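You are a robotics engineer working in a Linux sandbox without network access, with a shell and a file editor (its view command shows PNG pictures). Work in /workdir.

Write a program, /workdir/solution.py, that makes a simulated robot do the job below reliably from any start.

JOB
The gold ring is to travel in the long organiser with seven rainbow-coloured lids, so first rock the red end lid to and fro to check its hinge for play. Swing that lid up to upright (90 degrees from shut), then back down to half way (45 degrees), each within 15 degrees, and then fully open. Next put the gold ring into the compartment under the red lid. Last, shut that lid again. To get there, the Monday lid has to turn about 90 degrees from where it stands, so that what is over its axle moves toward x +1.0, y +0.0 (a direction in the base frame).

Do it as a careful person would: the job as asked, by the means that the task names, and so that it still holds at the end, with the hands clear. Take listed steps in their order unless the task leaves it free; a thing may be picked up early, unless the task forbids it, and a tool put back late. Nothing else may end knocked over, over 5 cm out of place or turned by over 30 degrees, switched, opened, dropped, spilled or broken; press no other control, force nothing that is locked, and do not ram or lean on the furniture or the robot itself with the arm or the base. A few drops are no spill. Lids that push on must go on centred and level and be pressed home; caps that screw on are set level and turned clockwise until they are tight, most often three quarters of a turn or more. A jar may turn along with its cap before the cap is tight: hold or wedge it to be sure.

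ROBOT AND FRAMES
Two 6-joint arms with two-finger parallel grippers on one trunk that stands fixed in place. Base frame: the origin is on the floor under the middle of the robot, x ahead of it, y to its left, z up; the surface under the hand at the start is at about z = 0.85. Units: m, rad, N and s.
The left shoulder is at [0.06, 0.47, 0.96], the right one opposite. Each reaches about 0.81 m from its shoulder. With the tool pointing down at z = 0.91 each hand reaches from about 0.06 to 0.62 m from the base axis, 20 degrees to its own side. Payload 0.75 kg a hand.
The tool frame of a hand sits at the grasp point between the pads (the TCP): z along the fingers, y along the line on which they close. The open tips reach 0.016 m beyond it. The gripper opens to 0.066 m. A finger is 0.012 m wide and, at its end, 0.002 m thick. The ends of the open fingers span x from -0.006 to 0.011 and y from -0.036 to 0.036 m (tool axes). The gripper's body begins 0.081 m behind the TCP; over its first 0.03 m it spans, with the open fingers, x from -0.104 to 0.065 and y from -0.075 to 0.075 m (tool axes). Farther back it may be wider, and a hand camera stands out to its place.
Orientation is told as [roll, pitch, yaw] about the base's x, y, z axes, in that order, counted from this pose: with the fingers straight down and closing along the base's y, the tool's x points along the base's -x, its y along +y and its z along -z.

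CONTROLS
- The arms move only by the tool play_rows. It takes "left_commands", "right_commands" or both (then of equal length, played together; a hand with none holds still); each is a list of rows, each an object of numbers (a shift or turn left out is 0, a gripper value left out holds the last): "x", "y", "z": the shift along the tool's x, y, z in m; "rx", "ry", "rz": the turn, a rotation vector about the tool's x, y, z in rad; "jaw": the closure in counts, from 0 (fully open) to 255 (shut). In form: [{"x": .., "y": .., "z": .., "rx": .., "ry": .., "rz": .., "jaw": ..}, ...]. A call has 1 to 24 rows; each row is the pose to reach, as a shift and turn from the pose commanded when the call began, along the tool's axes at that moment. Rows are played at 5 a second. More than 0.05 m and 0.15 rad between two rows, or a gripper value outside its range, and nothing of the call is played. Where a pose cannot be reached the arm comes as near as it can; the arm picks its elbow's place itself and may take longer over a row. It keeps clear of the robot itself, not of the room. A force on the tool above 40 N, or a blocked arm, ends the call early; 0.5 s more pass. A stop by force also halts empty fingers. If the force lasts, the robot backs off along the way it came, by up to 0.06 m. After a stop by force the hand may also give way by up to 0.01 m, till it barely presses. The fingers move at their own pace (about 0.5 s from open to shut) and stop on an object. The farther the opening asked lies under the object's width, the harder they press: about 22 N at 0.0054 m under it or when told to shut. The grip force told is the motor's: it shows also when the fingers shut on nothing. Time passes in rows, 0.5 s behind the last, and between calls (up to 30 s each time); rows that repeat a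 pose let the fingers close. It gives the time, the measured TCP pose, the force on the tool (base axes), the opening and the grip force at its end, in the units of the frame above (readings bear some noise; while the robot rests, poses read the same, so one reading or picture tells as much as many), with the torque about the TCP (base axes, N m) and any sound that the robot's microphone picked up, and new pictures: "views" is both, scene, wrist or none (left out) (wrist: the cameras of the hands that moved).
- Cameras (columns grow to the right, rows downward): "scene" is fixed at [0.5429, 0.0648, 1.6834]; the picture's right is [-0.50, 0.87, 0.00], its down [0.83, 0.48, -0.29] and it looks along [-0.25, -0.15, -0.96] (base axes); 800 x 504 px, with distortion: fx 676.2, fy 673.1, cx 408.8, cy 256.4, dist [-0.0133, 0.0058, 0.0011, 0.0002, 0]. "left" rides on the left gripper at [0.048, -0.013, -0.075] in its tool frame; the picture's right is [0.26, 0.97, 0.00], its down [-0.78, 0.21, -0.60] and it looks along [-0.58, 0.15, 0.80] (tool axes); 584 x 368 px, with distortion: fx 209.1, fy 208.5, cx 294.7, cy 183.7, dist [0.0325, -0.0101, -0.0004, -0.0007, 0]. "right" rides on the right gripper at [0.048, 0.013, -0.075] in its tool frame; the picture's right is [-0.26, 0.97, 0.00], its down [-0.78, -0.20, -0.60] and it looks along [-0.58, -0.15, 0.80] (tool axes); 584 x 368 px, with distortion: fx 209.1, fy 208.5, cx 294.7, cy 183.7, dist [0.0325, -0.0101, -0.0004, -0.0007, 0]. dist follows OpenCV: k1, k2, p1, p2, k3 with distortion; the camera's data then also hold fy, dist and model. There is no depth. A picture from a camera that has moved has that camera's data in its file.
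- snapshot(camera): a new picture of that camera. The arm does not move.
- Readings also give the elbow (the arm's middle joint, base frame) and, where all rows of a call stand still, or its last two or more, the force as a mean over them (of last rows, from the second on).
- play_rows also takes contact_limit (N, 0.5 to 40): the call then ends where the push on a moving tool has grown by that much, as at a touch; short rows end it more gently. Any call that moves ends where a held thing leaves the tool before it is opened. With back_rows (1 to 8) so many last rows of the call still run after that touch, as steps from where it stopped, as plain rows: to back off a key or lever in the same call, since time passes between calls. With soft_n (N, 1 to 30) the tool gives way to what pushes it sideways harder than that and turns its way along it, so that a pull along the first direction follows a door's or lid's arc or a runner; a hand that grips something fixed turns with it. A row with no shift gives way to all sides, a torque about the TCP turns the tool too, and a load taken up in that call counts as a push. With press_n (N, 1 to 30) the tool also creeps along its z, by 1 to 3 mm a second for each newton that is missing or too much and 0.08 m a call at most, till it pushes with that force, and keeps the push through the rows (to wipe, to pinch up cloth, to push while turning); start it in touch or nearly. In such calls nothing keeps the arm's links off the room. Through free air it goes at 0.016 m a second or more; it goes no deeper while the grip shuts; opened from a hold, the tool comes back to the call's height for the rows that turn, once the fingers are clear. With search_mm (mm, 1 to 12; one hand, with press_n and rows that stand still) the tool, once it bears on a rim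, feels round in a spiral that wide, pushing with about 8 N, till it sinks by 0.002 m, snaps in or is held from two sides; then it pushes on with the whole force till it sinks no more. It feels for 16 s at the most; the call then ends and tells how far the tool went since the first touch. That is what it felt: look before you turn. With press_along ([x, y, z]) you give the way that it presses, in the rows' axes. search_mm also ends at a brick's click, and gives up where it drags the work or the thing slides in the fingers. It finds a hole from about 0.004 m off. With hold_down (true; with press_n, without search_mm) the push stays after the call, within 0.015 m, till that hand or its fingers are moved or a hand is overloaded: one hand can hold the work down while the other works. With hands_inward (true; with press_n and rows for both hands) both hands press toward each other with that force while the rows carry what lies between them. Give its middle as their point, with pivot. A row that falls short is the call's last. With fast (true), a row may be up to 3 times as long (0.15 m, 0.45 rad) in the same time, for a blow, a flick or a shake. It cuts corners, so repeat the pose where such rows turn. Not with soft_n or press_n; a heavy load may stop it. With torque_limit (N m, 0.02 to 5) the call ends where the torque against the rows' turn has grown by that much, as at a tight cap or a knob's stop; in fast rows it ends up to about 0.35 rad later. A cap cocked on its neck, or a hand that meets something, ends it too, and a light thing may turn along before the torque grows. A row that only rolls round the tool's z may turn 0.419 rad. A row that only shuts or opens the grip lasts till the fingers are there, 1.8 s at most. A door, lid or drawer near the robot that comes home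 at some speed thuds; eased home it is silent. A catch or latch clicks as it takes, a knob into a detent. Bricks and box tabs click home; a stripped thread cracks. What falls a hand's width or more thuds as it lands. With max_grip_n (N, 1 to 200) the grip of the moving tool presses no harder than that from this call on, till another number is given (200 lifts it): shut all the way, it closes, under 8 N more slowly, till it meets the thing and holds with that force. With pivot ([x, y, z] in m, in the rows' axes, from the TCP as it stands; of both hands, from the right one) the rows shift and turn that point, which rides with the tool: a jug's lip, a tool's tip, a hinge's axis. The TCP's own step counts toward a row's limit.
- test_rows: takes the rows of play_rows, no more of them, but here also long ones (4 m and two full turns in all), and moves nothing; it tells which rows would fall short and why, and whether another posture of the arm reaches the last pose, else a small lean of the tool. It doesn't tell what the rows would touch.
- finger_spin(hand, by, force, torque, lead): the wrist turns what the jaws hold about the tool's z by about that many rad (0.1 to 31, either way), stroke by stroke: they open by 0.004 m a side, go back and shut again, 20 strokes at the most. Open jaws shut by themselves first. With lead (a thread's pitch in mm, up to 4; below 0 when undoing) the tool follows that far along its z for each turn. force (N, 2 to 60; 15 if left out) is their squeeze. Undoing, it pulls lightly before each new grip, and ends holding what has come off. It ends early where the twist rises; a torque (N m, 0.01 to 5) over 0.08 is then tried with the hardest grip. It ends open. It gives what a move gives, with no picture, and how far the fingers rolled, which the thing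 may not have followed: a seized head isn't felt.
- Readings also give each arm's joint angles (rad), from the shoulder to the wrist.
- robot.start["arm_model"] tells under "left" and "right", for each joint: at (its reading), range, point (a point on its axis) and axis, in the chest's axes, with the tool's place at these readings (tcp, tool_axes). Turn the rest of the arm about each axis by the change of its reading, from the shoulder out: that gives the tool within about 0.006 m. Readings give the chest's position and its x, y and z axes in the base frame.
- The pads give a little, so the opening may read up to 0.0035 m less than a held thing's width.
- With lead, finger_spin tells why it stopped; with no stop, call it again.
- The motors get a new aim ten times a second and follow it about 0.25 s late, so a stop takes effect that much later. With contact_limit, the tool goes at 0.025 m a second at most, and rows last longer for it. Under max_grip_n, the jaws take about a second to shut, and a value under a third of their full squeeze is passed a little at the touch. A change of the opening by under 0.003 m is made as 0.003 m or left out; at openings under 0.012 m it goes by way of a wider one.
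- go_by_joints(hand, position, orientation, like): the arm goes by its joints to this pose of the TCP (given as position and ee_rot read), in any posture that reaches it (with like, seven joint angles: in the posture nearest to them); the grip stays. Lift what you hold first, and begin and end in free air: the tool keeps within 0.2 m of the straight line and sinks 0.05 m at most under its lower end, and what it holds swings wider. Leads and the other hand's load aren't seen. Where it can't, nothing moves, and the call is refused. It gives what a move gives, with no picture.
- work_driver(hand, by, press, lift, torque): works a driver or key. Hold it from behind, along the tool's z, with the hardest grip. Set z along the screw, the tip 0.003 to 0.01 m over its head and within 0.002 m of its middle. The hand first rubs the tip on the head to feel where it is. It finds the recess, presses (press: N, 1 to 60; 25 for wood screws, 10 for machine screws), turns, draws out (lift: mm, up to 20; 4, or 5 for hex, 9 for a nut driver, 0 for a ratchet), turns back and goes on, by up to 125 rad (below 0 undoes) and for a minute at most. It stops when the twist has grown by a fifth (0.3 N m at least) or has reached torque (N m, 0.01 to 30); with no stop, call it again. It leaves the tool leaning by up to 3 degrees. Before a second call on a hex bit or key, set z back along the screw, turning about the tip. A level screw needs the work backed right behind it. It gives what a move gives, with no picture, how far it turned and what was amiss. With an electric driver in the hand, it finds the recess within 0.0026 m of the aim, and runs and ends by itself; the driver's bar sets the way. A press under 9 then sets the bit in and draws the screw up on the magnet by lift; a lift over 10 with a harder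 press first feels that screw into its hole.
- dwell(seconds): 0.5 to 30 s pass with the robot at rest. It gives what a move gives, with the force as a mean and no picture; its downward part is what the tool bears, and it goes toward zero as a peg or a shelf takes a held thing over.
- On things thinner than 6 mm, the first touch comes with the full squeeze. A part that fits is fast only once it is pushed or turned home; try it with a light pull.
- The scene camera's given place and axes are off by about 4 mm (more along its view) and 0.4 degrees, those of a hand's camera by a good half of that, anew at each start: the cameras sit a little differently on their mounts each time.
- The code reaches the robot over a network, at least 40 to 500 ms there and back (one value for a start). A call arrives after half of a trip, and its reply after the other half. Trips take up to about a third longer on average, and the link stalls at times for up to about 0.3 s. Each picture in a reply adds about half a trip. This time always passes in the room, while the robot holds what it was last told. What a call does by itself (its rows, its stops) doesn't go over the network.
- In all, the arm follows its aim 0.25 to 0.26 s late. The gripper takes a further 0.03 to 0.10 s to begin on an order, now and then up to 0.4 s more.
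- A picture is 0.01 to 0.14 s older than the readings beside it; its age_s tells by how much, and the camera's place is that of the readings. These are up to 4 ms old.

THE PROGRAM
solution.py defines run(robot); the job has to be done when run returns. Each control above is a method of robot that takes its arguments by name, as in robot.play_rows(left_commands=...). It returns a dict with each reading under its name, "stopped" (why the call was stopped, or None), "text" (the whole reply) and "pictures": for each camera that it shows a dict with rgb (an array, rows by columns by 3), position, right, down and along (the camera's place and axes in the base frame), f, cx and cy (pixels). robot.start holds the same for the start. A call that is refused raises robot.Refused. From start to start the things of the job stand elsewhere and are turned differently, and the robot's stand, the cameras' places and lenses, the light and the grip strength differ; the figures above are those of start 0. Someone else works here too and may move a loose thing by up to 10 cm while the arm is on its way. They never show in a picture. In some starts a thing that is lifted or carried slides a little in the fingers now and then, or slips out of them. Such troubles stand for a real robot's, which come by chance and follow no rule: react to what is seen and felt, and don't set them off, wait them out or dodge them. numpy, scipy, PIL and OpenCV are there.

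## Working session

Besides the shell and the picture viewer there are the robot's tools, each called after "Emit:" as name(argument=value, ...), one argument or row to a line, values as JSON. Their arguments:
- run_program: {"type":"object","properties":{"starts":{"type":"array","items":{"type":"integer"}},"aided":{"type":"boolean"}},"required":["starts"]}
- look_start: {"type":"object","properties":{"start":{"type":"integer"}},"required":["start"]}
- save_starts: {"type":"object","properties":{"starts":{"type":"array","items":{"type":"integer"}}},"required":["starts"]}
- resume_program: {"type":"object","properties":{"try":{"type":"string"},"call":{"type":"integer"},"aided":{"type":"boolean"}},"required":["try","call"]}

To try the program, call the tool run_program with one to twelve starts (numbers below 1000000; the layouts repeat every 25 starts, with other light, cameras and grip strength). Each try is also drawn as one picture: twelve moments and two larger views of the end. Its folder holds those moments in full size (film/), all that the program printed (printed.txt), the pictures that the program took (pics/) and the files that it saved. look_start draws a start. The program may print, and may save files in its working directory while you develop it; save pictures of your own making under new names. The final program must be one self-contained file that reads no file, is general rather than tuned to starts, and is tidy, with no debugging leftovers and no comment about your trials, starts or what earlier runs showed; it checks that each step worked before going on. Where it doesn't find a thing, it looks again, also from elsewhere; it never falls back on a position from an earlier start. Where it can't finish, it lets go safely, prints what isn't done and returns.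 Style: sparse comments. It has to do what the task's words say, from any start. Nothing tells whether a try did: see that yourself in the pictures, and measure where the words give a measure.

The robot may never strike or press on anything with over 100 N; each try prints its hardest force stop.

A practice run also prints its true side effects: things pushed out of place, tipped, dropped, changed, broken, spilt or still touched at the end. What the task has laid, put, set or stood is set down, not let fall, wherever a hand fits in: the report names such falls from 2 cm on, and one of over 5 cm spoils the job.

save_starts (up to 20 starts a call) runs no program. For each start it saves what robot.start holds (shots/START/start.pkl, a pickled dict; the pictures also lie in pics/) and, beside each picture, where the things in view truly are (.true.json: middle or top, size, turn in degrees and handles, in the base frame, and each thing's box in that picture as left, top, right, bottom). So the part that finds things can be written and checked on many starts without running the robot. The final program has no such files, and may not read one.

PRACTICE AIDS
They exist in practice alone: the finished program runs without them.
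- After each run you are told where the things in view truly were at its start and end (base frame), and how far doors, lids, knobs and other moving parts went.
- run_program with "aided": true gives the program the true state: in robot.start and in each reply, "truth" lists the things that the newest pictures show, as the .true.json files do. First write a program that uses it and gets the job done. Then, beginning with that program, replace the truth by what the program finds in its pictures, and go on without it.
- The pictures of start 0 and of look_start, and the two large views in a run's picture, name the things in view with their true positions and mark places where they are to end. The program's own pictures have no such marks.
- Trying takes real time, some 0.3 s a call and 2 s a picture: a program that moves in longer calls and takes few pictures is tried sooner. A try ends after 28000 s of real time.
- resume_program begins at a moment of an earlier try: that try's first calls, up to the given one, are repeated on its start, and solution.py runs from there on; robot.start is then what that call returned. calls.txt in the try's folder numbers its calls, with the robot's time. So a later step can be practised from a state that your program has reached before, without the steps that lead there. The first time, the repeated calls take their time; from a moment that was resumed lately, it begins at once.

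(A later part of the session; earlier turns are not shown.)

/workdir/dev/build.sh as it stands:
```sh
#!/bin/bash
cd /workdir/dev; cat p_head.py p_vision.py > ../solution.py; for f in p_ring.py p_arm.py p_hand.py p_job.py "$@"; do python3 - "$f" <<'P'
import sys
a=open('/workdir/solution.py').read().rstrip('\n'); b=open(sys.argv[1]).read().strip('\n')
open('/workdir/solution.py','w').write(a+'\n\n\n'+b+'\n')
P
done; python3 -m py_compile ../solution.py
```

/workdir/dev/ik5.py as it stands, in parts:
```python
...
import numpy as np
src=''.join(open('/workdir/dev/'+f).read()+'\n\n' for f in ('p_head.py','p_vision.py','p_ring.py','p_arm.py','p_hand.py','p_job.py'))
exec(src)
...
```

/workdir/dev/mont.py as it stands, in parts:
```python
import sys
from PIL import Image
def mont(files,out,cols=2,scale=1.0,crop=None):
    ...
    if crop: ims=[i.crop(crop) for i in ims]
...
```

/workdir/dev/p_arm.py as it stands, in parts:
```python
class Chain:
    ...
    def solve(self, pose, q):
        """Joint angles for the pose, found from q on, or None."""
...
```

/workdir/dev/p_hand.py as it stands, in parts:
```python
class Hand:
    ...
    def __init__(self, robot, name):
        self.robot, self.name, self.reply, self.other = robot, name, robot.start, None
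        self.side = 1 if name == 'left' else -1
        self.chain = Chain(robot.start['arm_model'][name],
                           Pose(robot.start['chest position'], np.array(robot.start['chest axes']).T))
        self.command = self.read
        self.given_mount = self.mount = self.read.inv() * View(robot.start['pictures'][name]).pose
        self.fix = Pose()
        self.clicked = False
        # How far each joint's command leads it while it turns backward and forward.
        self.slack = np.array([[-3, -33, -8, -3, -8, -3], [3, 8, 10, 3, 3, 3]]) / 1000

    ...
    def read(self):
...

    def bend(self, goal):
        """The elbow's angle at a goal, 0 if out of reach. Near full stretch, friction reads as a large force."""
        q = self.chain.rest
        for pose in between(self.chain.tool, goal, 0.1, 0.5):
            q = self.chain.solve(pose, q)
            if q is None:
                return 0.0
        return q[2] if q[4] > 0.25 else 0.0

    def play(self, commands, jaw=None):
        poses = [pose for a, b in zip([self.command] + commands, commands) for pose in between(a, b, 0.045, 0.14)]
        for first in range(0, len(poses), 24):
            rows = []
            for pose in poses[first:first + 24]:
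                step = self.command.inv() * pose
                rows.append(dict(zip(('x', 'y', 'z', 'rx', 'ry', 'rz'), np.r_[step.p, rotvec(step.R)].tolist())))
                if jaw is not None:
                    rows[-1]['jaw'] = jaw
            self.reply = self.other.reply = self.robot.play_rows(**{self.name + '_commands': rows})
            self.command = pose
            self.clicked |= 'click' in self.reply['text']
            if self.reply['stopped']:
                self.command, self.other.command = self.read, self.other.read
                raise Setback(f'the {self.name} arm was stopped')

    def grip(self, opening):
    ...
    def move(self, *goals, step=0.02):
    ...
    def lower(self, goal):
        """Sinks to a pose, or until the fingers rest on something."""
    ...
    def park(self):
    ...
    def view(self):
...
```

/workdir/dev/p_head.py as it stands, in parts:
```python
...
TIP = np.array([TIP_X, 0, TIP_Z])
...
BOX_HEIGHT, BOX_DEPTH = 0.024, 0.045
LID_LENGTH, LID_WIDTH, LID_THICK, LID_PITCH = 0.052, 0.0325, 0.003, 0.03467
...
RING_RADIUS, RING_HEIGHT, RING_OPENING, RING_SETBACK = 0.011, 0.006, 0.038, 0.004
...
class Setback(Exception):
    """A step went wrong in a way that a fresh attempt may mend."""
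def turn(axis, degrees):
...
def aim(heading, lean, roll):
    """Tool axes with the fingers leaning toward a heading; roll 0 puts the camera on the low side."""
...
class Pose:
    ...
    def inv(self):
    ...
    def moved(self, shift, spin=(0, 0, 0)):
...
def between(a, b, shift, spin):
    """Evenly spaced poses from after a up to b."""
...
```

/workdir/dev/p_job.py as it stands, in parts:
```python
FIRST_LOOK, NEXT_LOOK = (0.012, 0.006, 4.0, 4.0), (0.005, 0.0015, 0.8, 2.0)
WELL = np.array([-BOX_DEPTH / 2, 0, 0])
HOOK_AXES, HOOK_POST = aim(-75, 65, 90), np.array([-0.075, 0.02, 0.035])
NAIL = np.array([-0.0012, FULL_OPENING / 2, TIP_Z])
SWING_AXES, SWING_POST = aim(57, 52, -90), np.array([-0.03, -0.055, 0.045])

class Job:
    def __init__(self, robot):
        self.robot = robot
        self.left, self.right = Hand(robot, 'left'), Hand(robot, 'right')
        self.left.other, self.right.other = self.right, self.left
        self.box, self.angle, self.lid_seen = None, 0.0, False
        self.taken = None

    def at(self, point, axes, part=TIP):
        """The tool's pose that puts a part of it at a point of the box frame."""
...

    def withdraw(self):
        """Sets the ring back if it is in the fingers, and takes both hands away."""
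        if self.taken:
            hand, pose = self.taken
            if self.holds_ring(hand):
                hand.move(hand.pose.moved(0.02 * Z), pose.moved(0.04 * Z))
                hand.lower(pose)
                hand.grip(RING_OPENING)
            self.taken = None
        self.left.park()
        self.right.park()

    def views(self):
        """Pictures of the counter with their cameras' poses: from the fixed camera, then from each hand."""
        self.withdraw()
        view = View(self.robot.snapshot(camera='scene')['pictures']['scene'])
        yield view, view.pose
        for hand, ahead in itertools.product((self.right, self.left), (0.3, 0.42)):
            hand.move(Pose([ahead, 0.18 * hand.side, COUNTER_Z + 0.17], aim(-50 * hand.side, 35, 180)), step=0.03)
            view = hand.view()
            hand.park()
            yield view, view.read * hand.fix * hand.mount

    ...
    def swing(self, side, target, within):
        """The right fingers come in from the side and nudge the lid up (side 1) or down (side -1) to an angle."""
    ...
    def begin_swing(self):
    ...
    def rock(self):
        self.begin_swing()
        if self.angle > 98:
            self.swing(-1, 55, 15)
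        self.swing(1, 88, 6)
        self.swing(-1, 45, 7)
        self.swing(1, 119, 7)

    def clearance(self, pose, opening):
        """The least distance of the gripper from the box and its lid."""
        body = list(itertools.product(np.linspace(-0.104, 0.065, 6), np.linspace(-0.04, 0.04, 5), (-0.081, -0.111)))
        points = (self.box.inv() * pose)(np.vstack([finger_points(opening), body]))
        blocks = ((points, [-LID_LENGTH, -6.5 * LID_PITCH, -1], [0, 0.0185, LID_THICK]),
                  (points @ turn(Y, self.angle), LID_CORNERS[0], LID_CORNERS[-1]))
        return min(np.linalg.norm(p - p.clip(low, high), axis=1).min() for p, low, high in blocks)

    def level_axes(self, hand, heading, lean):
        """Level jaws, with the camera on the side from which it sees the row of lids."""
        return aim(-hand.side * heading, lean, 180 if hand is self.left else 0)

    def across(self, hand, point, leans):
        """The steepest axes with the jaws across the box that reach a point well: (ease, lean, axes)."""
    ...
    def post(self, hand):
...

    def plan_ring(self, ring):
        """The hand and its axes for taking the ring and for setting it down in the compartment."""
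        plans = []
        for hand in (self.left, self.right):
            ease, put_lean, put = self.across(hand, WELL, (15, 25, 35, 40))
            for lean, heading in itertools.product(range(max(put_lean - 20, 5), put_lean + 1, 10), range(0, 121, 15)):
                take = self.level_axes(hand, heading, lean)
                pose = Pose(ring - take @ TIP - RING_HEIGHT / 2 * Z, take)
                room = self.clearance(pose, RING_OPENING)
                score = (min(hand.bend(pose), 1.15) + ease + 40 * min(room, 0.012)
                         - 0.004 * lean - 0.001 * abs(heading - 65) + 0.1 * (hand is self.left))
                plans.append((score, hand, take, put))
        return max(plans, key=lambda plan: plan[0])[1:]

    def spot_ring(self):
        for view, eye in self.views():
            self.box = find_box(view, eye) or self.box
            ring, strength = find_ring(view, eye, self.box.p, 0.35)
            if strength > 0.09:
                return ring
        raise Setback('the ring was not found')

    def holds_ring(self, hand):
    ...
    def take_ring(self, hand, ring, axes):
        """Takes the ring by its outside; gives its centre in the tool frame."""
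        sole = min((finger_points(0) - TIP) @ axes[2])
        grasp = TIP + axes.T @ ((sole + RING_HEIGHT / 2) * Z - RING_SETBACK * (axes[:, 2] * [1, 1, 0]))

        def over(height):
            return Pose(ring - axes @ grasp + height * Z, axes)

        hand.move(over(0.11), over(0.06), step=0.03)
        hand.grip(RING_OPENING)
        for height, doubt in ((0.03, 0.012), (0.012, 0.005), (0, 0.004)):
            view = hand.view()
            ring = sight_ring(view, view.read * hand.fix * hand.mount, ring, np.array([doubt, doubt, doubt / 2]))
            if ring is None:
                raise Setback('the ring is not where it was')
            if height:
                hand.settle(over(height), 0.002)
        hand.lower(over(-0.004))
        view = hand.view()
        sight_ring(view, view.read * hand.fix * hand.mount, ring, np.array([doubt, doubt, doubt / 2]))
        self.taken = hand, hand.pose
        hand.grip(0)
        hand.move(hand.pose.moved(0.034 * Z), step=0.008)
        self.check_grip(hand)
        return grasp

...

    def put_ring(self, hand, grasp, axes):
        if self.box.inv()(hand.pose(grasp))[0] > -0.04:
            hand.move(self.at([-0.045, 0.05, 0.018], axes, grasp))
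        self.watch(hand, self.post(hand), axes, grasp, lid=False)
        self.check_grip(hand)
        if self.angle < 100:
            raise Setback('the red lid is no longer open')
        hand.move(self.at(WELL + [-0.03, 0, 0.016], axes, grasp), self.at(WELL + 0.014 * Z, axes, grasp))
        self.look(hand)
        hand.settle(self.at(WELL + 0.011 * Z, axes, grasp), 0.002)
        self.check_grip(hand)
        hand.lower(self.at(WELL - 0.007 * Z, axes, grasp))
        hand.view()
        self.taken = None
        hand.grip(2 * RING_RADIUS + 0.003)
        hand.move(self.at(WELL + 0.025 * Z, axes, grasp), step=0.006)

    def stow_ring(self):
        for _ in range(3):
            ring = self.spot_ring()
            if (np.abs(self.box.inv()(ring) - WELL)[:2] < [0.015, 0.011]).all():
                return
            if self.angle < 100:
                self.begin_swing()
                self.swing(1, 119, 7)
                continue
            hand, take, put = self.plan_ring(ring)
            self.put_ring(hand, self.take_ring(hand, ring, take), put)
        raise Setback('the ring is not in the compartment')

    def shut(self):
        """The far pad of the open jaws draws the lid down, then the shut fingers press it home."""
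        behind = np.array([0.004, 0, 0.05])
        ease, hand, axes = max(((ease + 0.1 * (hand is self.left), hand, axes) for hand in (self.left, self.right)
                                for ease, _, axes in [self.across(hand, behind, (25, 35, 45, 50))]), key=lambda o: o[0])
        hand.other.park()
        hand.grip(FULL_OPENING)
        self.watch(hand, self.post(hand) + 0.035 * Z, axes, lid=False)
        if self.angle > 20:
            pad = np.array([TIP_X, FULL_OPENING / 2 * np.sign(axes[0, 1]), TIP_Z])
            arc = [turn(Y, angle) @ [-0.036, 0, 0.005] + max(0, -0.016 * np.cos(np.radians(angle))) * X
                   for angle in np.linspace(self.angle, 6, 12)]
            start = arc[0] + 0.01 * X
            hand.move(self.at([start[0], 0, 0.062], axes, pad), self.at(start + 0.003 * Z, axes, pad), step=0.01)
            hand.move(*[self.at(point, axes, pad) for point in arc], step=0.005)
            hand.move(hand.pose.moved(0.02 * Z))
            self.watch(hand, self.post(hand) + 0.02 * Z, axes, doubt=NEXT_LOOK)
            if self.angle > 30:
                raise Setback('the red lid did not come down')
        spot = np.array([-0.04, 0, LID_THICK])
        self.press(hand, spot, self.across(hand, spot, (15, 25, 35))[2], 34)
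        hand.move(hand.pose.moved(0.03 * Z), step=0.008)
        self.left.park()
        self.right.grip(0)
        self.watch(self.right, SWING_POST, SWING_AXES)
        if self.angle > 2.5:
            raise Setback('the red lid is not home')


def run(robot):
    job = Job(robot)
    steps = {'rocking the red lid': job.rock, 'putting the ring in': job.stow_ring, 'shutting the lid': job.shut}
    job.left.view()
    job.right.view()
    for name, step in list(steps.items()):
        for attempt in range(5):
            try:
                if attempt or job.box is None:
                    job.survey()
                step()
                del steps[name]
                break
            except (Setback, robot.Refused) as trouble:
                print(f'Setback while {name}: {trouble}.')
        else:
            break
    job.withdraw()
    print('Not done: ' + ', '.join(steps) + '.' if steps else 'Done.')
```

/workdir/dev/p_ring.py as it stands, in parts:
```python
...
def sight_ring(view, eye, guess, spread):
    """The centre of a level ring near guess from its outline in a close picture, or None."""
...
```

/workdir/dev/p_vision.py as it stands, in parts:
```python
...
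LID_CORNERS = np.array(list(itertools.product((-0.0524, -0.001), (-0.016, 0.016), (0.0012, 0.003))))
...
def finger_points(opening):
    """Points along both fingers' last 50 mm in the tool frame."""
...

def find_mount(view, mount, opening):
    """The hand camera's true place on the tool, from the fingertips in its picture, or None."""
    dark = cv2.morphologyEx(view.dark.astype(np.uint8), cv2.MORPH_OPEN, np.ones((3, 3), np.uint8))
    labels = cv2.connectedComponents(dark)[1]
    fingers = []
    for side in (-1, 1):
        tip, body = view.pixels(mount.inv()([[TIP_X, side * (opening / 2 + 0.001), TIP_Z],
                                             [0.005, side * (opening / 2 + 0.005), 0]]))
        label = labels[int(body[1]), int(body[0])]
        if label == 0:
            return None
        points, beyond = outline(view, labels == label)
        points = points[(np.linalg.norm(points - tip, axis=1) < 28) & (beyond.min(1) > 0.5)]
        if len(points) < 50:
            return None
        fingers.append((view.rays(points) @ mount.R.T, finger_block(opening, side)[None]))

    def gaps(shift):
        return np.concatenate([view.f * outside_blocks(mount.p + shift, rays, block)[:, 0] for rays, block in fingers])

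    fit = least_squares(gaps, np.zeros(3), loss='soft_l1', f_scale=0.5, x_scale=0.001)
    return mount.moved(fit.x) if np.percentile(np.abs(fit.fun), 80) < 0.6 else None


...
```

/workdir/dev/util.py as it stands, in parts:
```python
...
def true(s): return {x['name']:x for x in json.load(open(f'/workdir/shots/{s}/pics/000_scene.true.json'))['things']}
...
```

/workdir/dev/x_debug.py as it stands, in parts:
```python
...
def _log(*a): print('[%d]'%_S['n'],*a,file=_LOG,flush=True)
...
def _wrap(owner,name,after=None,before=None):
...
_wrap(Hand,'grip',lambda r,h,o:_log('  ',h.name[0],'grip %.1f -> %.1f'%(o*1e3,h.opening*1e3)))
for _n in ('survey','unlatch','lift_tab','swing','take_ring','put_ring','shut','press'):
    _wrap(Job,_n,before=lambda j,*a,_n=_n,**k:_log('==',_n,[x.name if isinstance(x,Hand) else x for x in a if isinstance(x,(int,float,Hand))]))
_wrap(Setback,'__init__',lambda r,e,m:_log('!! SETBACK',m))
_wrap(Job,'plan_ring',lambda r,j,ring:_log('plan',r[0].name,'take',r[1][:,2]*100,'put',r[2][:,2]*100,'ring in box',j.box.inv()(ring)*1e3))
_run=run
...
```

View /workdir/runs/021_start6/film.png

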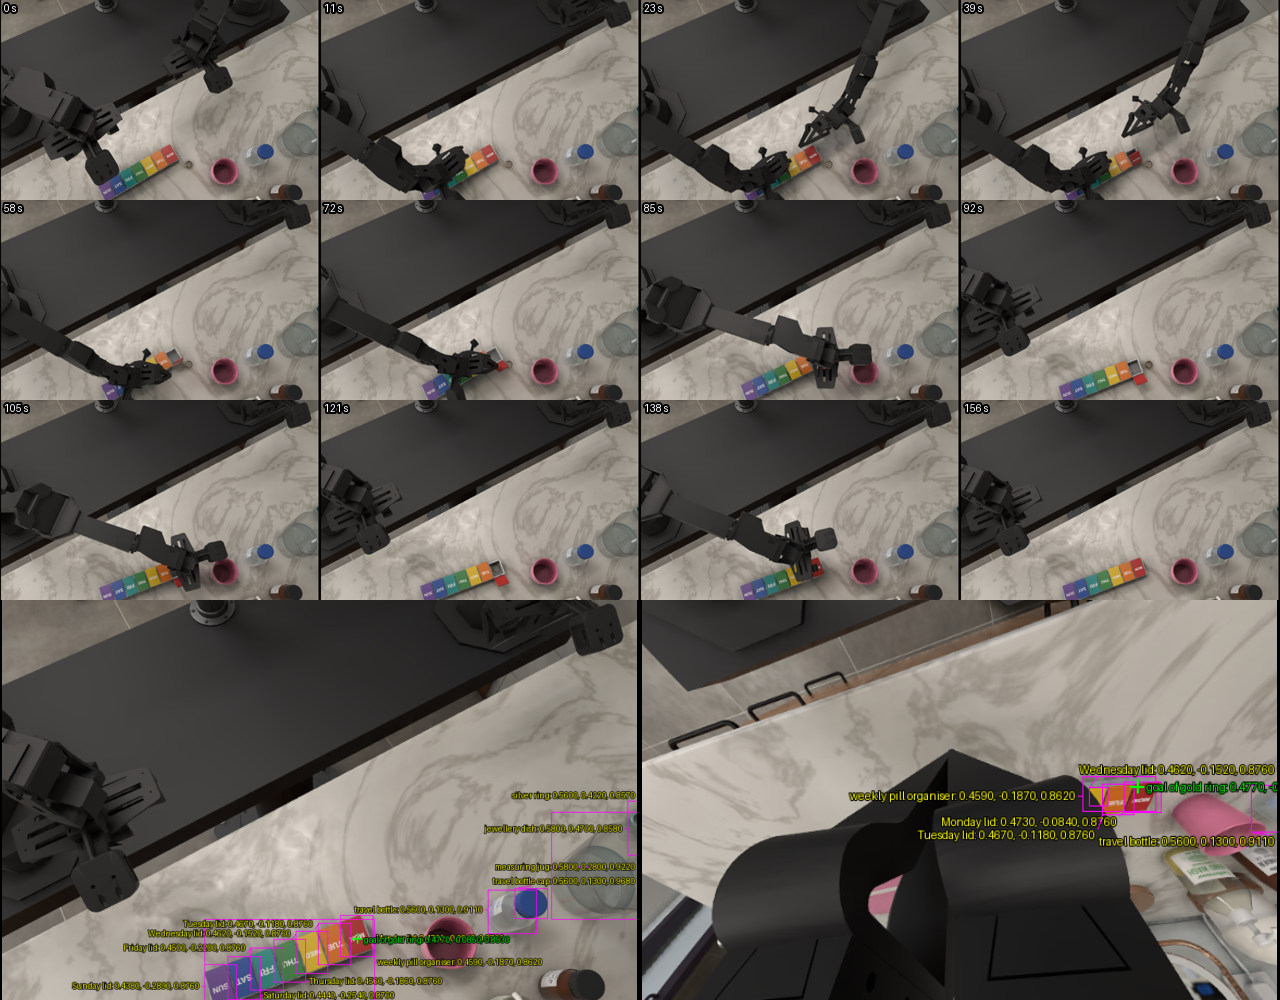

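```bash
cd /workdir; cat > dev/lay2.py <<'E'
import json,numpy as np,glob
seen={}
for s in range(25):
    T=json.load(open(glob.glob(f'/workdir/shots/{s}/pics/*scene.true.json')[0]))
    T=T if isinstance(T,list) else T.get('things',T)
    d={t['name']:t for t in T}
    piv=np.array(d['Monday lid']['pivot'])
    for k,v in d.items():
        if 'day' in k or k in('gold ring',) or 'centre' not in v: continue
        seen.setdefault((k,tuple(np.round((np.array(v['centre'])-piv)*1e3/5)*5),str(v.get('size'))),[]).append(s)
for k,v in sorted(seen.items()): print(k[0],[int(x) for x in k[1]],k[2],v)
E
python3 dev/lay2.py | cut -c1-200
```

```text
hand wash bottle [215, 115, 45] [0.068, 0.048, 0.134] [8, 16]
hand wash bottle pump [210, 115, 135] None [0, 6, 7, 8, 14, 16, 18, 19, 21, 22]
lavender oil bottle cap [225, 215, 90] [0.038, 0.038, 0.016] [14, 19]
measuring jug [125, 365, 50] [0.173, 0.12, 0.145] [7, 8, 11, 14, 16, 17, 18, 19, 21]
mixing cup [95, 105, 10] [0.072, 0.068, 0.07] [0, 1, 2, 3, 4, 5, 6, 7, 8, 9, 10, 11, 12, 13, 14, 15, 16, 17, 18, 19, 20, 21, 22, 23, 24]
sponge [115, -325, -10] None [1, 3, 4, 5, 6, 9, 11, 12, 18, 20, 21, 23]
toothbrush head [275, -155, 150] [0.015, 0.02, 0.072] [6, 20]
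travel bottle [105, 215, 35] [0.052, 0.052, 0.123] [0, 1, 2, 3, 4, 5, 6, 7, 8, 9, 10, 11, 12, 13, 14, 15, 16, 17, 18, 19, 20, 21, 22, 23, 24]
travel bottle cap [105, 215, 95] [0.038, 0.038, 0.016] [0, 1, 2, 3, 4, 5, 6, 7, 8, 9, 10, 11, 12, 13, 14, 15, 16, 17, 18, 19, 20, 21, 22, 23, 24]
vitamin caplet [190, -60, -15] [0.02, 0.009, 0.007] [11, 20]
vitamin caplet [190, -35, -15] [0.02, 0.009, 0.007] [1, 4, 5, 9, 12, 23]
weekly pill organiser [-25, -105, -10] [0.245, 0.045, 0.024] [0, 1, 2, 3, 4, 5, 6, 7, 8, 9, 10, 11, 12, 13, 14, 15, 16, 17, 18, 19, 20, 21, 22, 23, 24]
```

```bash
cd /workdir; ls runs/021_start6/film runs/021_start2/film; python3 dev/mont.py 2 0.9 $(ls runs/021_start2/film/*.png | sed -n '8,11p')
```

```text
runs/021_start2/film:
00_0s.png
01_12s.png
02_24s.png
03_41s.png
04_55s.png
05_72s.png
06_83s.png
07_96s.png
08_108s.png
09_126s.png
10_143s.png
11_160s.png

runs/021_start6/film:
00_0s.png
01_11s.png
02_23s.png
03_39s.png
04_58s.png
05_72s.png
06_85s.png
07_92s.png
08_105s.png
09_121s.png
10_138s.png
11_156s.png
```

View /workdir/pics/v.png

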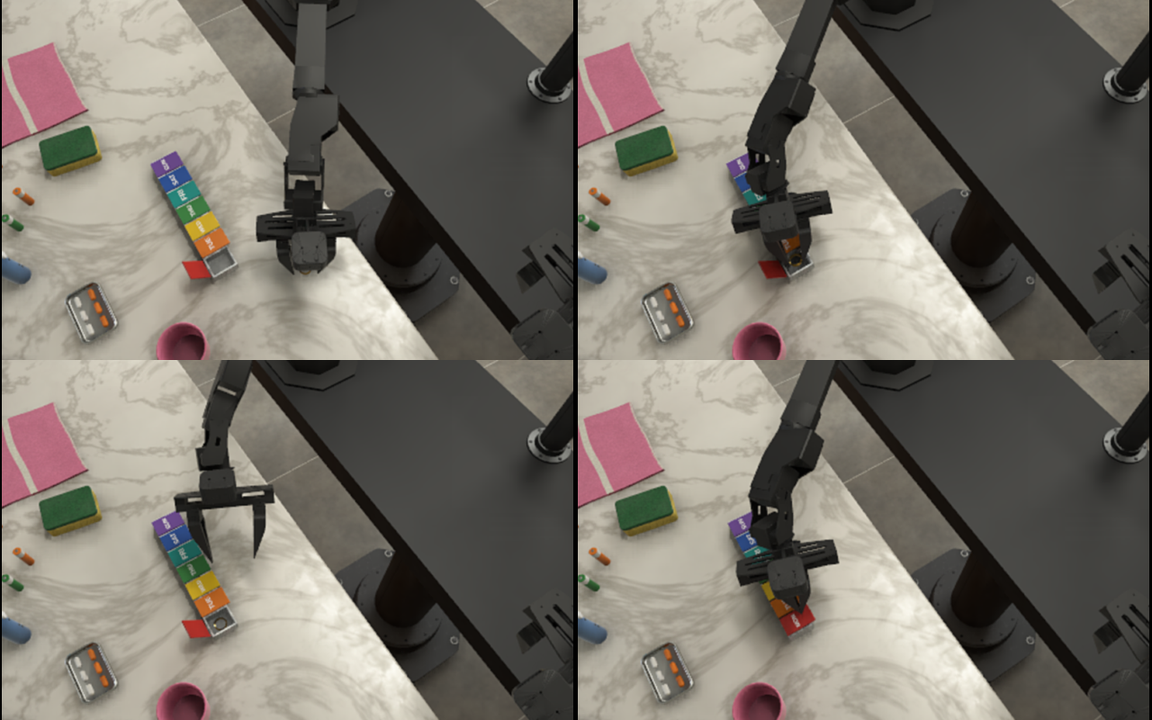

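```bash
cd /workdir/dev; cp p_job.py old_job_021.py; cp p_hand.py old_hand_021.py; python3 - <<'E'
import re
h=open('p_hand.py').read()
a=h.index('    def bend(self, goal):'); b=h.index('    def play(self')
h=h[:a]+'''    def bend(self, *goals):
        """The elbow's least angle at goals reached in turn, 0 if out of reach. A stretched arm reads forces badly."""
        q, pose, least = self.chain.rest, self.chain.tool, np.pi
        for goal in goals:
            for pose in between(pose, goal * self.fix.inv(), 0.1, 0.5):
                q = self.chain.solve(pose, q)
                if q is None:
                    return 0.0
            least = min(least, q[2] if q[4] > 0.25 and abs(q[5]) < 2.9 else 0.0)
        return least

'''+h[b:]
h=h.replace("        self.clicked = False\n","").replace("            self.clicked |= 'click' in self.reply['text']\n","")
open('p_hand.py','w').write(h)

j=open('p_job.py').read()
j=j.replace('''WELL = np.array([-BOX_DEPTH / 2, 0, 0])
''','''WELL = np.array([-BOX_DEPTH / 2, 0, 0])
FREE_SPOT = np.array([-0.11, 0.03, -BOX_HEIGHT])
FULLY_OPEN = 119
''').replace('self.swing(1, 119, 7)','self.swing(1, FULLY_OPEN, 7)')
j=j.replace('''    def withdraw(self):
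        """Sets the ring back if it is in the fingers, and takes both hands away."""
        if self.taken:
            hand, pose = self.taken
            if self.holds_ring(hand):
                hand.move(hand.pose.moved(0.02 * Z), pose.moved(0.04 * Z))
                hand.lower(pose)
                hand.grip(RING_OPENING)
            self.taken = None
        self.left.park()
''','''    def withdraw(self):
        """Sets the ring down if it is in the fingers, and takes both hands away."""
        if self.taken:
            (hand, pose), self.taken = self.taken, None
            if self.holds_ring(hand):
                self.carry(hand, pose.moved(CARRY_HEIGHT * Z))
                hand.lower(pose.moved(-0.003 * Z))
                hand.grip(2 * RING_RADIUS + 0.008)
                hand.move(pose.moved(CARRY_HEIGHT * Z), step=0.008)
        self.left.park()
''')
j=j.replace("FULLY_OPEN = 119\n","FULLY_OPEN, CARRY_HEIGHT = 119, 0.037\n")
j=j.replace("aim(-50 * hand.side, 35, 180)","aim(-40 * hand.side, 0, 0)")
a=j.index('    def clearance(self'); b=j.index('    def level_axes')
j=j[:a]+'''    def clearance(self, poses, opening, angle):
        """The gripper's least distances from the box and its lid, and from the room for other things behind it."""
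        points = np.vstack([(self.box.inv() * pose)(gripper_points(opening)) for pose in poses])
        box = distance(points, [-LID_LENGTH, -6.5 * LID_PITCH, -1], [0, 0.0185, LID_THICK])
        lid = distance(points @ turn(Y, angle), LID_CORNERS[0], LID_CORNERS[-1])
        return min(box, lid), distance(points, [0.055, -1, -1], [1, 1, 0.06])

'''+j[b:]
a=j.index('    def plan_ring(self'); b=j.index('    def spot_ring')
j=j[:a]+'''    def best_grasp(self, ring, angle, margin, options):
        """The best of (hand, axes for taking the ring, axes and point for setting it down), or None."""
        best, most = None, -np.inf
        for hand, take, put, point in options:
            pose = Pose(ring - take @ TIP - RING_HEIGHT / 2 * Z, take)
            room, behind = self.clearance([pose.moved(rise * Z) for rise in (0, 0.02, 0.04)], RING_OPENING, angle)
            ease = hand.bend(pose, self.at(point, put)) if room > margin else 0
            score = (min(ease, 1.15) + 30 * min(room, 0.015) + 8 * min(behind, 0.01)
                     - 0.2 * np.arccos(-take[2, 2]) + 0.05 * np.abs(take[:, 1] @ put[:, 1]))
            if ease > 0.78 and score > most:
                best, most = (hand, take, put), score
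        return best

    def plan_stowing(self, ring, margin):
        """One hand takes the ring and puts it in, tilting it by 20 degrees at most."""
        options = []
        for hand in (self.left, self.right):
            _, lean, put = self.across(hand, WELL, (15, 25, 35, 40))
            options += [(hand, self.level_axes(hand, heading, lean - less), put, WELL)
                        for heading in range(0, 121, 15) for less in (0, 10, 20) if lean > less]
        return self.best_grasp(ring, FULLY_OPEN, margin, options)

    def shift_ring(self, ring):
        """Moves the ring to the free counter in front of the box."""
        options = [(hand, axes, axes, FREE_SPOT) for hand in (self.left, self.right) for lean in (10, 20, 30)
                   for heading in range(-15, 136, 15) for axes in [aim(-hand.side * heading, lean, 0)]]
        plan = self.best_grasp(ring, self.angle, 0.004 if self.angle > 70 else 0, options)
        if plan:
            hand, axes, _ = plan
            self.take_ring(hand, ring, axes)
            self.taken = hand, self.taken[1].moved((self.box(FREE_SPOT) - ring) * [1, 1, 0])
            self.withdraw()
        elif self.angle > 70:
            self.begin_swing()
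            self.swing(-1, 55, 12)
        else:
            raise Setback('the ring lies out of reach')

    def make_room(self):
        """Moves the ring away first if the open lid would be in the way of taking it."""
        ring = self.spot_ring()
        if not self.plan_stowing(ring, 0.011):
            self.shift_ring(ring)

'''+j[b:]
j=j.replace('''        view = hand.view()
        sight_ring(view, view.read * hand.fix * hand.mount, ring, np.array([doubt, doubt, doubt / 2]))
        self.taken''','''        self.taken''').replace("hand.pose.moved(0.034 * Z), step=0.008","hand.pose.moved(CARRY_HEIGHT * Z), step=0.008")
j=j.replace('''    def put_ring(self, hand, grasp, axes):
        if self.box.inv()(hand.pose(grasp))[0] > -0.04:
            hand.move(self.at([-0.045, 0.05, 0.018], axes, grasp))
''','''    def carry(self, hand, goal):
        """Moves the ring as low as the box and its lid allow."""
        for rise in (0, 0.012, 0.025, 0.04, 0.055):
            path = between(hand.pose.moved(rise * Z), goal.moved(rise * Z), 0.008, 0.2)
            if self.clearance(path, 2 * RING_RADIUS, self.angle)[0] > 0.007:
                break
        hand.move(hand.pose.moved(rise * Z), path[-1], goal)

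    def put_ring(self, hand, grasp, axes):
        self.carry(hand, self.at(self.post(hand), axes, grasp))
''').replace('''        hand.view()
        self.taken = None
''','''        self.taken = None
''')
a=j.index('    def stow_ring(self'); b=j.index('    def shut(self')
j=j[:a]+'''    def stow_ring(self):
        for _ in range(6):
            ring = self.spot_ring()
            if (np.abs(self.box.inv()(ring) - WELL)[:2] < [0.015, 0.011]).all():
                return
            plan = self.plan_stowing(ring, 0.005)
            if not plan:
                self.shift_ring(ring)
            elif self.angle < 100:
                self.begin_swing()
                self.swing(1, FULLY_OPEN, 7)
            else:
                hand, take, put = plan
                self.put_ring(hand, self.take_ring(hand, ring, take), put)
        raise Setback('the ring is not in the compartment')

'''+j[b:]
j=j.replace("steps = {'rocking the red lid': job.rock, 'putting the ring in': job.stow_ring, 'shutting the lid': job.shut}",
"steps = {'making room for the lid': job.make_room, 'rocking the red lid': job.rock,\n             'putting the ring in': job.stow_ring, 'shutting the lid': job.shut}")
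open('p_job.py','w').write(j)

v=open('p_vision.py').read()
v=v.replace('''def find_mount(''','''def gripper_points(opening):
    """Points along the whole fingers and on the gripper's body in the tool frame."""
    fingers = finger_points(opening)
    shanks = np.linspace(fingers[-8:], fingers[-8:] - 0.047 * Z, 12).reshape(-1, 3)
    body = list(itertools.product(np.linspace(-0.104, 0.065, 9), np.linspace(-0.075, 0.075, 9), (-0.081, -0.111)))
    return np.vstack([fingers, shanks, [(x, y, z) for x, y, z in body if abs(x) < 0.03 or abs(y) < 0.04]])


def distance(points, low, high):
    """The least distance of points from an upright block, below zero inside it."""
    beyond = np.maximum(low - points, points - high)
    return (np.linalg.norm(beyond.clip(0), axis=1) + beyond.max(1).clip(None, 0)).min()


def find_mount(''')
open('p_vision.py','w').write(v)
d=open('x_debug.py').read()
d=d.replace("""_wrap(Job,'plan_ring',lambda r,j,ring:_log('plan',r[0].name,'take',r[1][:,2]*100,'put',r[2][:,2]*100,'ring in box',j.box.inv()(ring)*1e3))""",
"""_wrap(Job,'best_grasp',lambda r,j,ring,*a:_log('plan',*((r[0].name,'take',r[1][:,2]*100,'put',r[2][:,2]*100) if r else ('none',)),'ring in box',j.box.inv()(ring)*1e3))""")
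d=d.replace("'put_ring',","'put_ring','shift_ring',")
open('x_debug.py','w').write(d)
s=open('sm.py').read()
s=s.replace("""r=re.search(r'\\(\\[(.*?)\\], (\\d+)\\)',l)""","""r=re.search(r'\\(\\[(.*?)\\], (\\d+)\\)',l.split(' T ')[-1])""")
open('sm.py','w').write(s)
E
cat > ik6.py <<'E'
import sys,pickle,json,glob,time; sys.path.insert(0,'/workdir')
import numpy as np
src=''.join(open('/workdir/dev/'+f).read()+'\n\n' for f in ('p_head.py','p_vision.py','p_ring.py','p_arm.py','p_hand.py','p_job.py'))
exec(src)
np.set_printoptions(precision=2,suppress=True,linewidth=200)
def desc(p):
    if not p: return 'NONE'
    f=lambda R:'%3.0f/%2.0f'%(np.degrees(np.arctan2(R[1,2],R[0,2])),np.degrees(np.arccos(-R[2,2])))
    return p[0].name[0]+' '+f(p[1])+' '+f(p[2])
def setup(s):
    st=pickle.load(open(f'/workdir/shots/{s}/start.pkl','rb'))
    class R: start=st
    j=Job(R)
    T=json.load(open(glob.glob(f'/workdir/shots/{s}/pics/*scene.true.json')[0]))
    T=T if isinstance(T,list) else T.get('things',T)
    d={t['name']:t for t in T}
    j.box=Pose(d['Monday lid']['pivot']); return j,np.array(d['gold ring']['centre'])
if __name__=='__main__':
  for s in range(25):
    j,ring=setup(s); t=time.time()
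    a=j.plan_stowing(ring,0.011); j.box=j.box.moved([.009,.009,0]); b=j.plan_stowing(ring,0.005)
    extra=''
    if b:
        pose=Pose(ring-b[1]@TIP-.003*Z,b[1]); extra='%.2f %.2f'%(b[0].bend(pose),b[0].bend(j.at(WELL,b[2])))+str(np.array(j.clearance([pose],RING_OPENING,119))*1e3)
    print(s,j.box.p[:2],j.box.inv()(ring)[:2]*1e3,desc(a),'|',desc(b),extra,'| spot',desc(j.plan_stowing(j.box(FREE_SPOT)+.003*Z,.005)),'%.1fs'%((time.time()-t)/3))
E
python3 ik6.py
```

```text
0 [ 0.51 -0.03] [-47. 144.] l -75/20 -72/40 | l -75/20 -72/40 1.49 1.18[116.61  36.19] | spot l -75/20 -72/40 0.3s
1 [ 0.51 -0.03] [-58. 138.] l -75/20 -72/40 | l -75/20 -72/40 1.52 1.17[112.56  46.56] | spot l -75/20 -72/40 0.3s
2 [ 0.56 -0.03] [-136.   81.] r  60/30  72/40 | r  60/30  72/40 1.13 1.10[ 68.86 140.73] | spot r  75/30  72/40 0.4s
3 [ 0.56 -0.03] [-214.  -59.] r  75/20  72/40 | r  75/20  72/40 1.78 1.10[117.22 200.07] | spot r  75/30  72/40 0.4s
4 [ 0.51 -0.03] [-212.   -9.] r  75/15  76/35 | r  75/15  76/35 1.63 1.25[114.34 195.88] | spot l -75/20 -72/40 0.4s
5 [ 0.51 -0.03] [-128.   42.] r  60/15  76/35 | r  60/15  76/35 1.14 1.25[ 45.32 117.24] | spot l -75/20 -72/40 0.3s
6 [ 0.46 -0.08] [18. 28.] l -75/40 -72/40 | l -90/40 -72/40 0.92 1.16[  5.82 -24.61] | spot r  90/ 5  85/15 0.2s
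7 [ 0.51 -0.03] [-202.  -23.] r  75/15  76/35 | r  75/15  76/35 1.66 1.25[106.81 185.92] | spot l -75/20 -72/40 0.4s
8 [0.51 0.02] [-103.  101.] l -75/15 -76/35 | l -75/15 -76/35 1.66 1.27[88.55 88.51] | spot l -75/15 -76/35 0.4s
9 [ 0.51 -0.03] [-87. 156.] l -75/20 -72/40 | l -75/20 -72/40 1.69 1.17[138.44  74.77] | spot l -75/20 -72/40 0.4s
10 [ 0.56 -0.03] [-204.  -90.] r  75/20  72/40 | r  75/20  72/40 1.85 1.10[109.03 190.1 ] | spot r  75/30  72/40 0.4s
11 [ 0.51 -0.08] [-128.  -19.] r  75/ 5  82/25 | r  75/ 5  82/25 1.44 1.21[ 39.6  107.76] | spot r  60/ 5  82/25 0.4s
12 [ 0.51 -0.08] [-91.   5.] r   0/ 5  82/25 | r  15/ 5  82/25 1.17 1.21[19.58 46.38] | spot r  60/ 5  82/25 0.3s
13 [ 0.56 -0.03] [-194.   16.] r  75/20  72/40 | r  75/20  72/40 1.42 1.10[100.86 180.13] | spot r  75/30  72/40 0.4s
14 [0.51 0.02] [-201.  -21.] l -75/15 -76/35 | l -75/15 -76/35 1.49 1.26[106.11 185.87] | spot l -75/15 -76/35 0.4s
15 [ 0.56 -0.03] [-85.  18.] r  15/40  72/40 | r  30/30  72/40 1.21 1.10[18.88 98.5 ] | spot r  75/30  72/40 0.3s
16 [0.51 0.02] [-54.  54.] l -75/15 -76/35 | l -75/15 -76/35 1.29 1.27[32.38 40.99] | spot l -75/15 -76/35 0.3s
17 [0.56 0.02] [-40. 113.] l -75/20 -72/40 | l -75/20 -72/40 1.27 1.12[85.06 29.82] | spot l -75/20 -72/40 0.4s
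18 [ 0.51 -0.03] [-166. -103.] r  75/15  76/35 | r  75/15  76/35 1.85 1.25[ 77.58 150.08] | spot l -75/20 -72/40 0.3s
19 [0.46 0.02] [-144.   -6.] l -75/ 5 -82/25 | l -75/ 5 -82/25 1.33 1.27[ 55.29 124.65] | spot l -75/ 5 -82/25 0.3s
20 [ 0.46 -0.03] [-110.   41.] l -75/15 -76/35 | l -75/15 -76/35 1.43 1.28[38.31 95.42] | spot l -75/15 -76/35 0.3s
21 [ 0.46 -0.08] [-143.  -11.] r  90/ 5  85/15 | r  90/ 5  85/15 1.61 1.26[ 54.69 123.49] | spot r  90/ 5  85/15 0.3s
22 [0.51 0.02] [-198.    4.] l -75/15 -76/35 | l -75/15 -76/35 1.59 1.26[104.54 182.88] | spot l -75/15 -76/35 0.4s
23 [0.46 0.02] [-140.  -26.] l -75/ 5 -82/25 | l -75/ 5 -82/25 1.21 1.27[ 51.59 120.68] | spot l -75/ 5 -82/25 0.4s
24 [ 0.56 -0.08] [-113.  -21.] r  75/15  76/35 | r  75/15  76/35 1.37 1.17[28.04 97.53] | spot r  60/15  76/35 0.4s
```

```bash
cd /workdir/dev; python3 - <<'E'
j=open('p_job.py').read()
j=j.replace("def best_grasp(self, ring, angle, margin, options):","def best_grasp(self, ring, angle, margins, options):")
j=j.replace("if room > margin else 0","if room > margins[0] and behind > margins[1] else 0")
j=j.replace("self.best_grasp(ring, FULLY_OPEN, margin, options)","self.best_grasp(ring, FULLY_OPEN, (margin, 0), options)")
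j=j.replace("0.004 if self.angle > 70 else 0, options)","(0.004 if self.angle > 70 else 0, -1), options)")
open('p_job.py','w').write(j)
E
cat > ik7.py <<'E'
from ik6 import *
for s in (6,17,24):
    j,ring=setup(s); j.box=j.box.moved([.009,.009,0]); print(s,j.box.p)
    for y in np.arange(0.26,-0.25,-0.04):
        row=[]
        for x in np.arange(-0.26,0.13,0.035):
            if -0.062<x<0.011 and -0.236<y<0.03: row.append('#####'); continue
            ring=j.box([x,y,-0.021])
            if ring[0]<0.27: continue
            a=j.plan_stowing(ring,0.005)
            if a: row.append(a[0].name[0].upper()+'    '); continue
            options = [(hand, axes, axes, FREE_SPOT) for hand in (j.left, j.right) for lean in (10, 20, 30)
                   for heading in range(-15, 136, 15) for axes in [aim(-hand.side * heading, lean, 0)]]
            p=j.best_grasp(ring,119,(0.004,-1),options); t='s'
            if not p: p=j.best_grasp(ring,55,(0,-1),options); t='d'
            if not p: row.append('--   '); continue
            pose=Pose(ring-p[1]@TIP-.003*Z,p[1])
            row.append(t+p[0].name[0]+'%3.0f'%min(99,j.clearance([pose],RING_OPENING,0)[1]*1e3))
        print('%5.2f'%y,' '.join(row))
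E
time python3 ik7.py
```

```text
6 [ 0.46 -0.08  0.87]
 0.26 L     L     L     L     L     L     L     sl -9 sl-44 sl-79
 0.22 L     L     L     L     L     L     L     sl -9 sl-44 sl-79
 0.18 L     L     L     L     L     L     L     sl -9 sl-44 sl-82
 0.14 R     L     L     L     L     L     L     sl -9 sl-49 sl-82
 0.10 R     R     R     L     L     L     L     sl-14 sl-49 --   
 0.06 R     R     R     R     L     L     L     sl-24 dr-49 --   
 0.02 R     R     R     R     ##### ##### dr  5 sr-22 sr-44 sr-82
-0.02 R     R     R     R     ##### ##### dr 21 sr-41 sr-60 sr-86
-0.06 R     R     R     R     ##### ##### R     sr-13 sr-47 sr-79
-0.10 R     R     R     R     ##### ##### R     sr -5 sr-40 sr-74
-0.14 R     R     R     R     ##### ##### R     sr -5 sr-40 sr-75
-0.18 R     R     R     R     ##### ##### R     sr -5 sr-40 sr-75
-0.22 R     R     R     R     ##### ##### R     sr -5 sr-40 sr-76
17 [0.56 0.02 0.87]
 0.26 L     L     L     L     L     L     L     L     L     sl -5 sl-39 sl-79
 0.22 L     L     L     L     L     L     L     L     L     sl -4 sl-44 sl-79
 0.18 L     L     L     L     L     L     L     L     L     sl -4 sl-44 --   
 0.14 L     L     L     L     L     L     L     L     L     sl -9 sl-44 --   
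 0.10 L     L     L     L     L     L     L     L     L     sl-14 --    --   
 0.06 L     L     L     L     L     L     L     L     L     sl-14 --    --   
 0.02 L     L     L     L     L     L     ##### ##### --    --    --    --   
-0.02 L     L     L     L     L     L     ##### ##### --    --    --    --   
-0.06 L     L     L     L     L     L     ##### ##### --    --    --    --   
-0.10 L     L     L     L     L     L     ##### ##### --    --    --    --   
-0.14 L     L     L     L     R     R     ##### ##### --    sr-14 --    --   
-0.18 L     L     L     R     R     R     ##### ##### --    sr-14 sr-49 --   
-0.22 R     R     R     R     R     R     ##### ##### --    sr-36 sr-49 --   
24 [ 0.56 -0.08  0.87]
 0.26 sl 99 sl 99 sl 99 sl 99 sl 99 sl 90 sl 55 sl 22 sl 11 sl-14 sl-49 --   
 0.22 R     R     R     sl 99 sl 99 sl 90 sl 55 sl 22 sl 11 sl-14 sl-49 --   
 0.18 R     R     R     R     R     sl 90 sl 55 sl 22 sl 11 sl-14 --    --   
 0.14 R     R     R     R     R     R     sl 55 sl 22 sl 11 --    --    --   
 0.10 R     R     R     R     R     R     R     R     --    --    --    --   
 0.06 R     R     R     R     R     R     R     --    --    --    --    --   
 0.02 R     R     R     R     R     R     ##### ##### dr 21 --    --    --   
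-0.02 R     R     R     R     R     R     ##### ##### --    dr -9 --    --   
-0.06 R     R     R     R     R     R     ##### ##### --    sr -9 sr-49 --   
-0.10 R     R     R     R     R     R     ##### ##### dr 21 sr -4 sr-44 --   
-0.14 R     R     R     R     R     R     ##### ##### dr 21 sr -4 sr-44 sr-79
-0.18 R     R     R     R     R     R     ##### ##### dr 21 sr -5 sr-39 sr-79
-0.22 R     R     R     R     R     R     ##### ##### sr 13 sr -5 sr-39 sr-74
real	3m25.265s
user	3m23.795s
sys	0m0.101s
```

```bash
cd /workdir/dev; sed -i 's/for lean in (10, 20, 30)$/for lean in (10, 25, 40)/' p_job.py; grep -n "10, 25, 40" p_job.py; ./build.sh x_debug.py
```

```text
212:        options = [(hand, axes, axes, FREE_SPOT) for hand in (self.left, self.right) for lean in (10, 25, 40)
```

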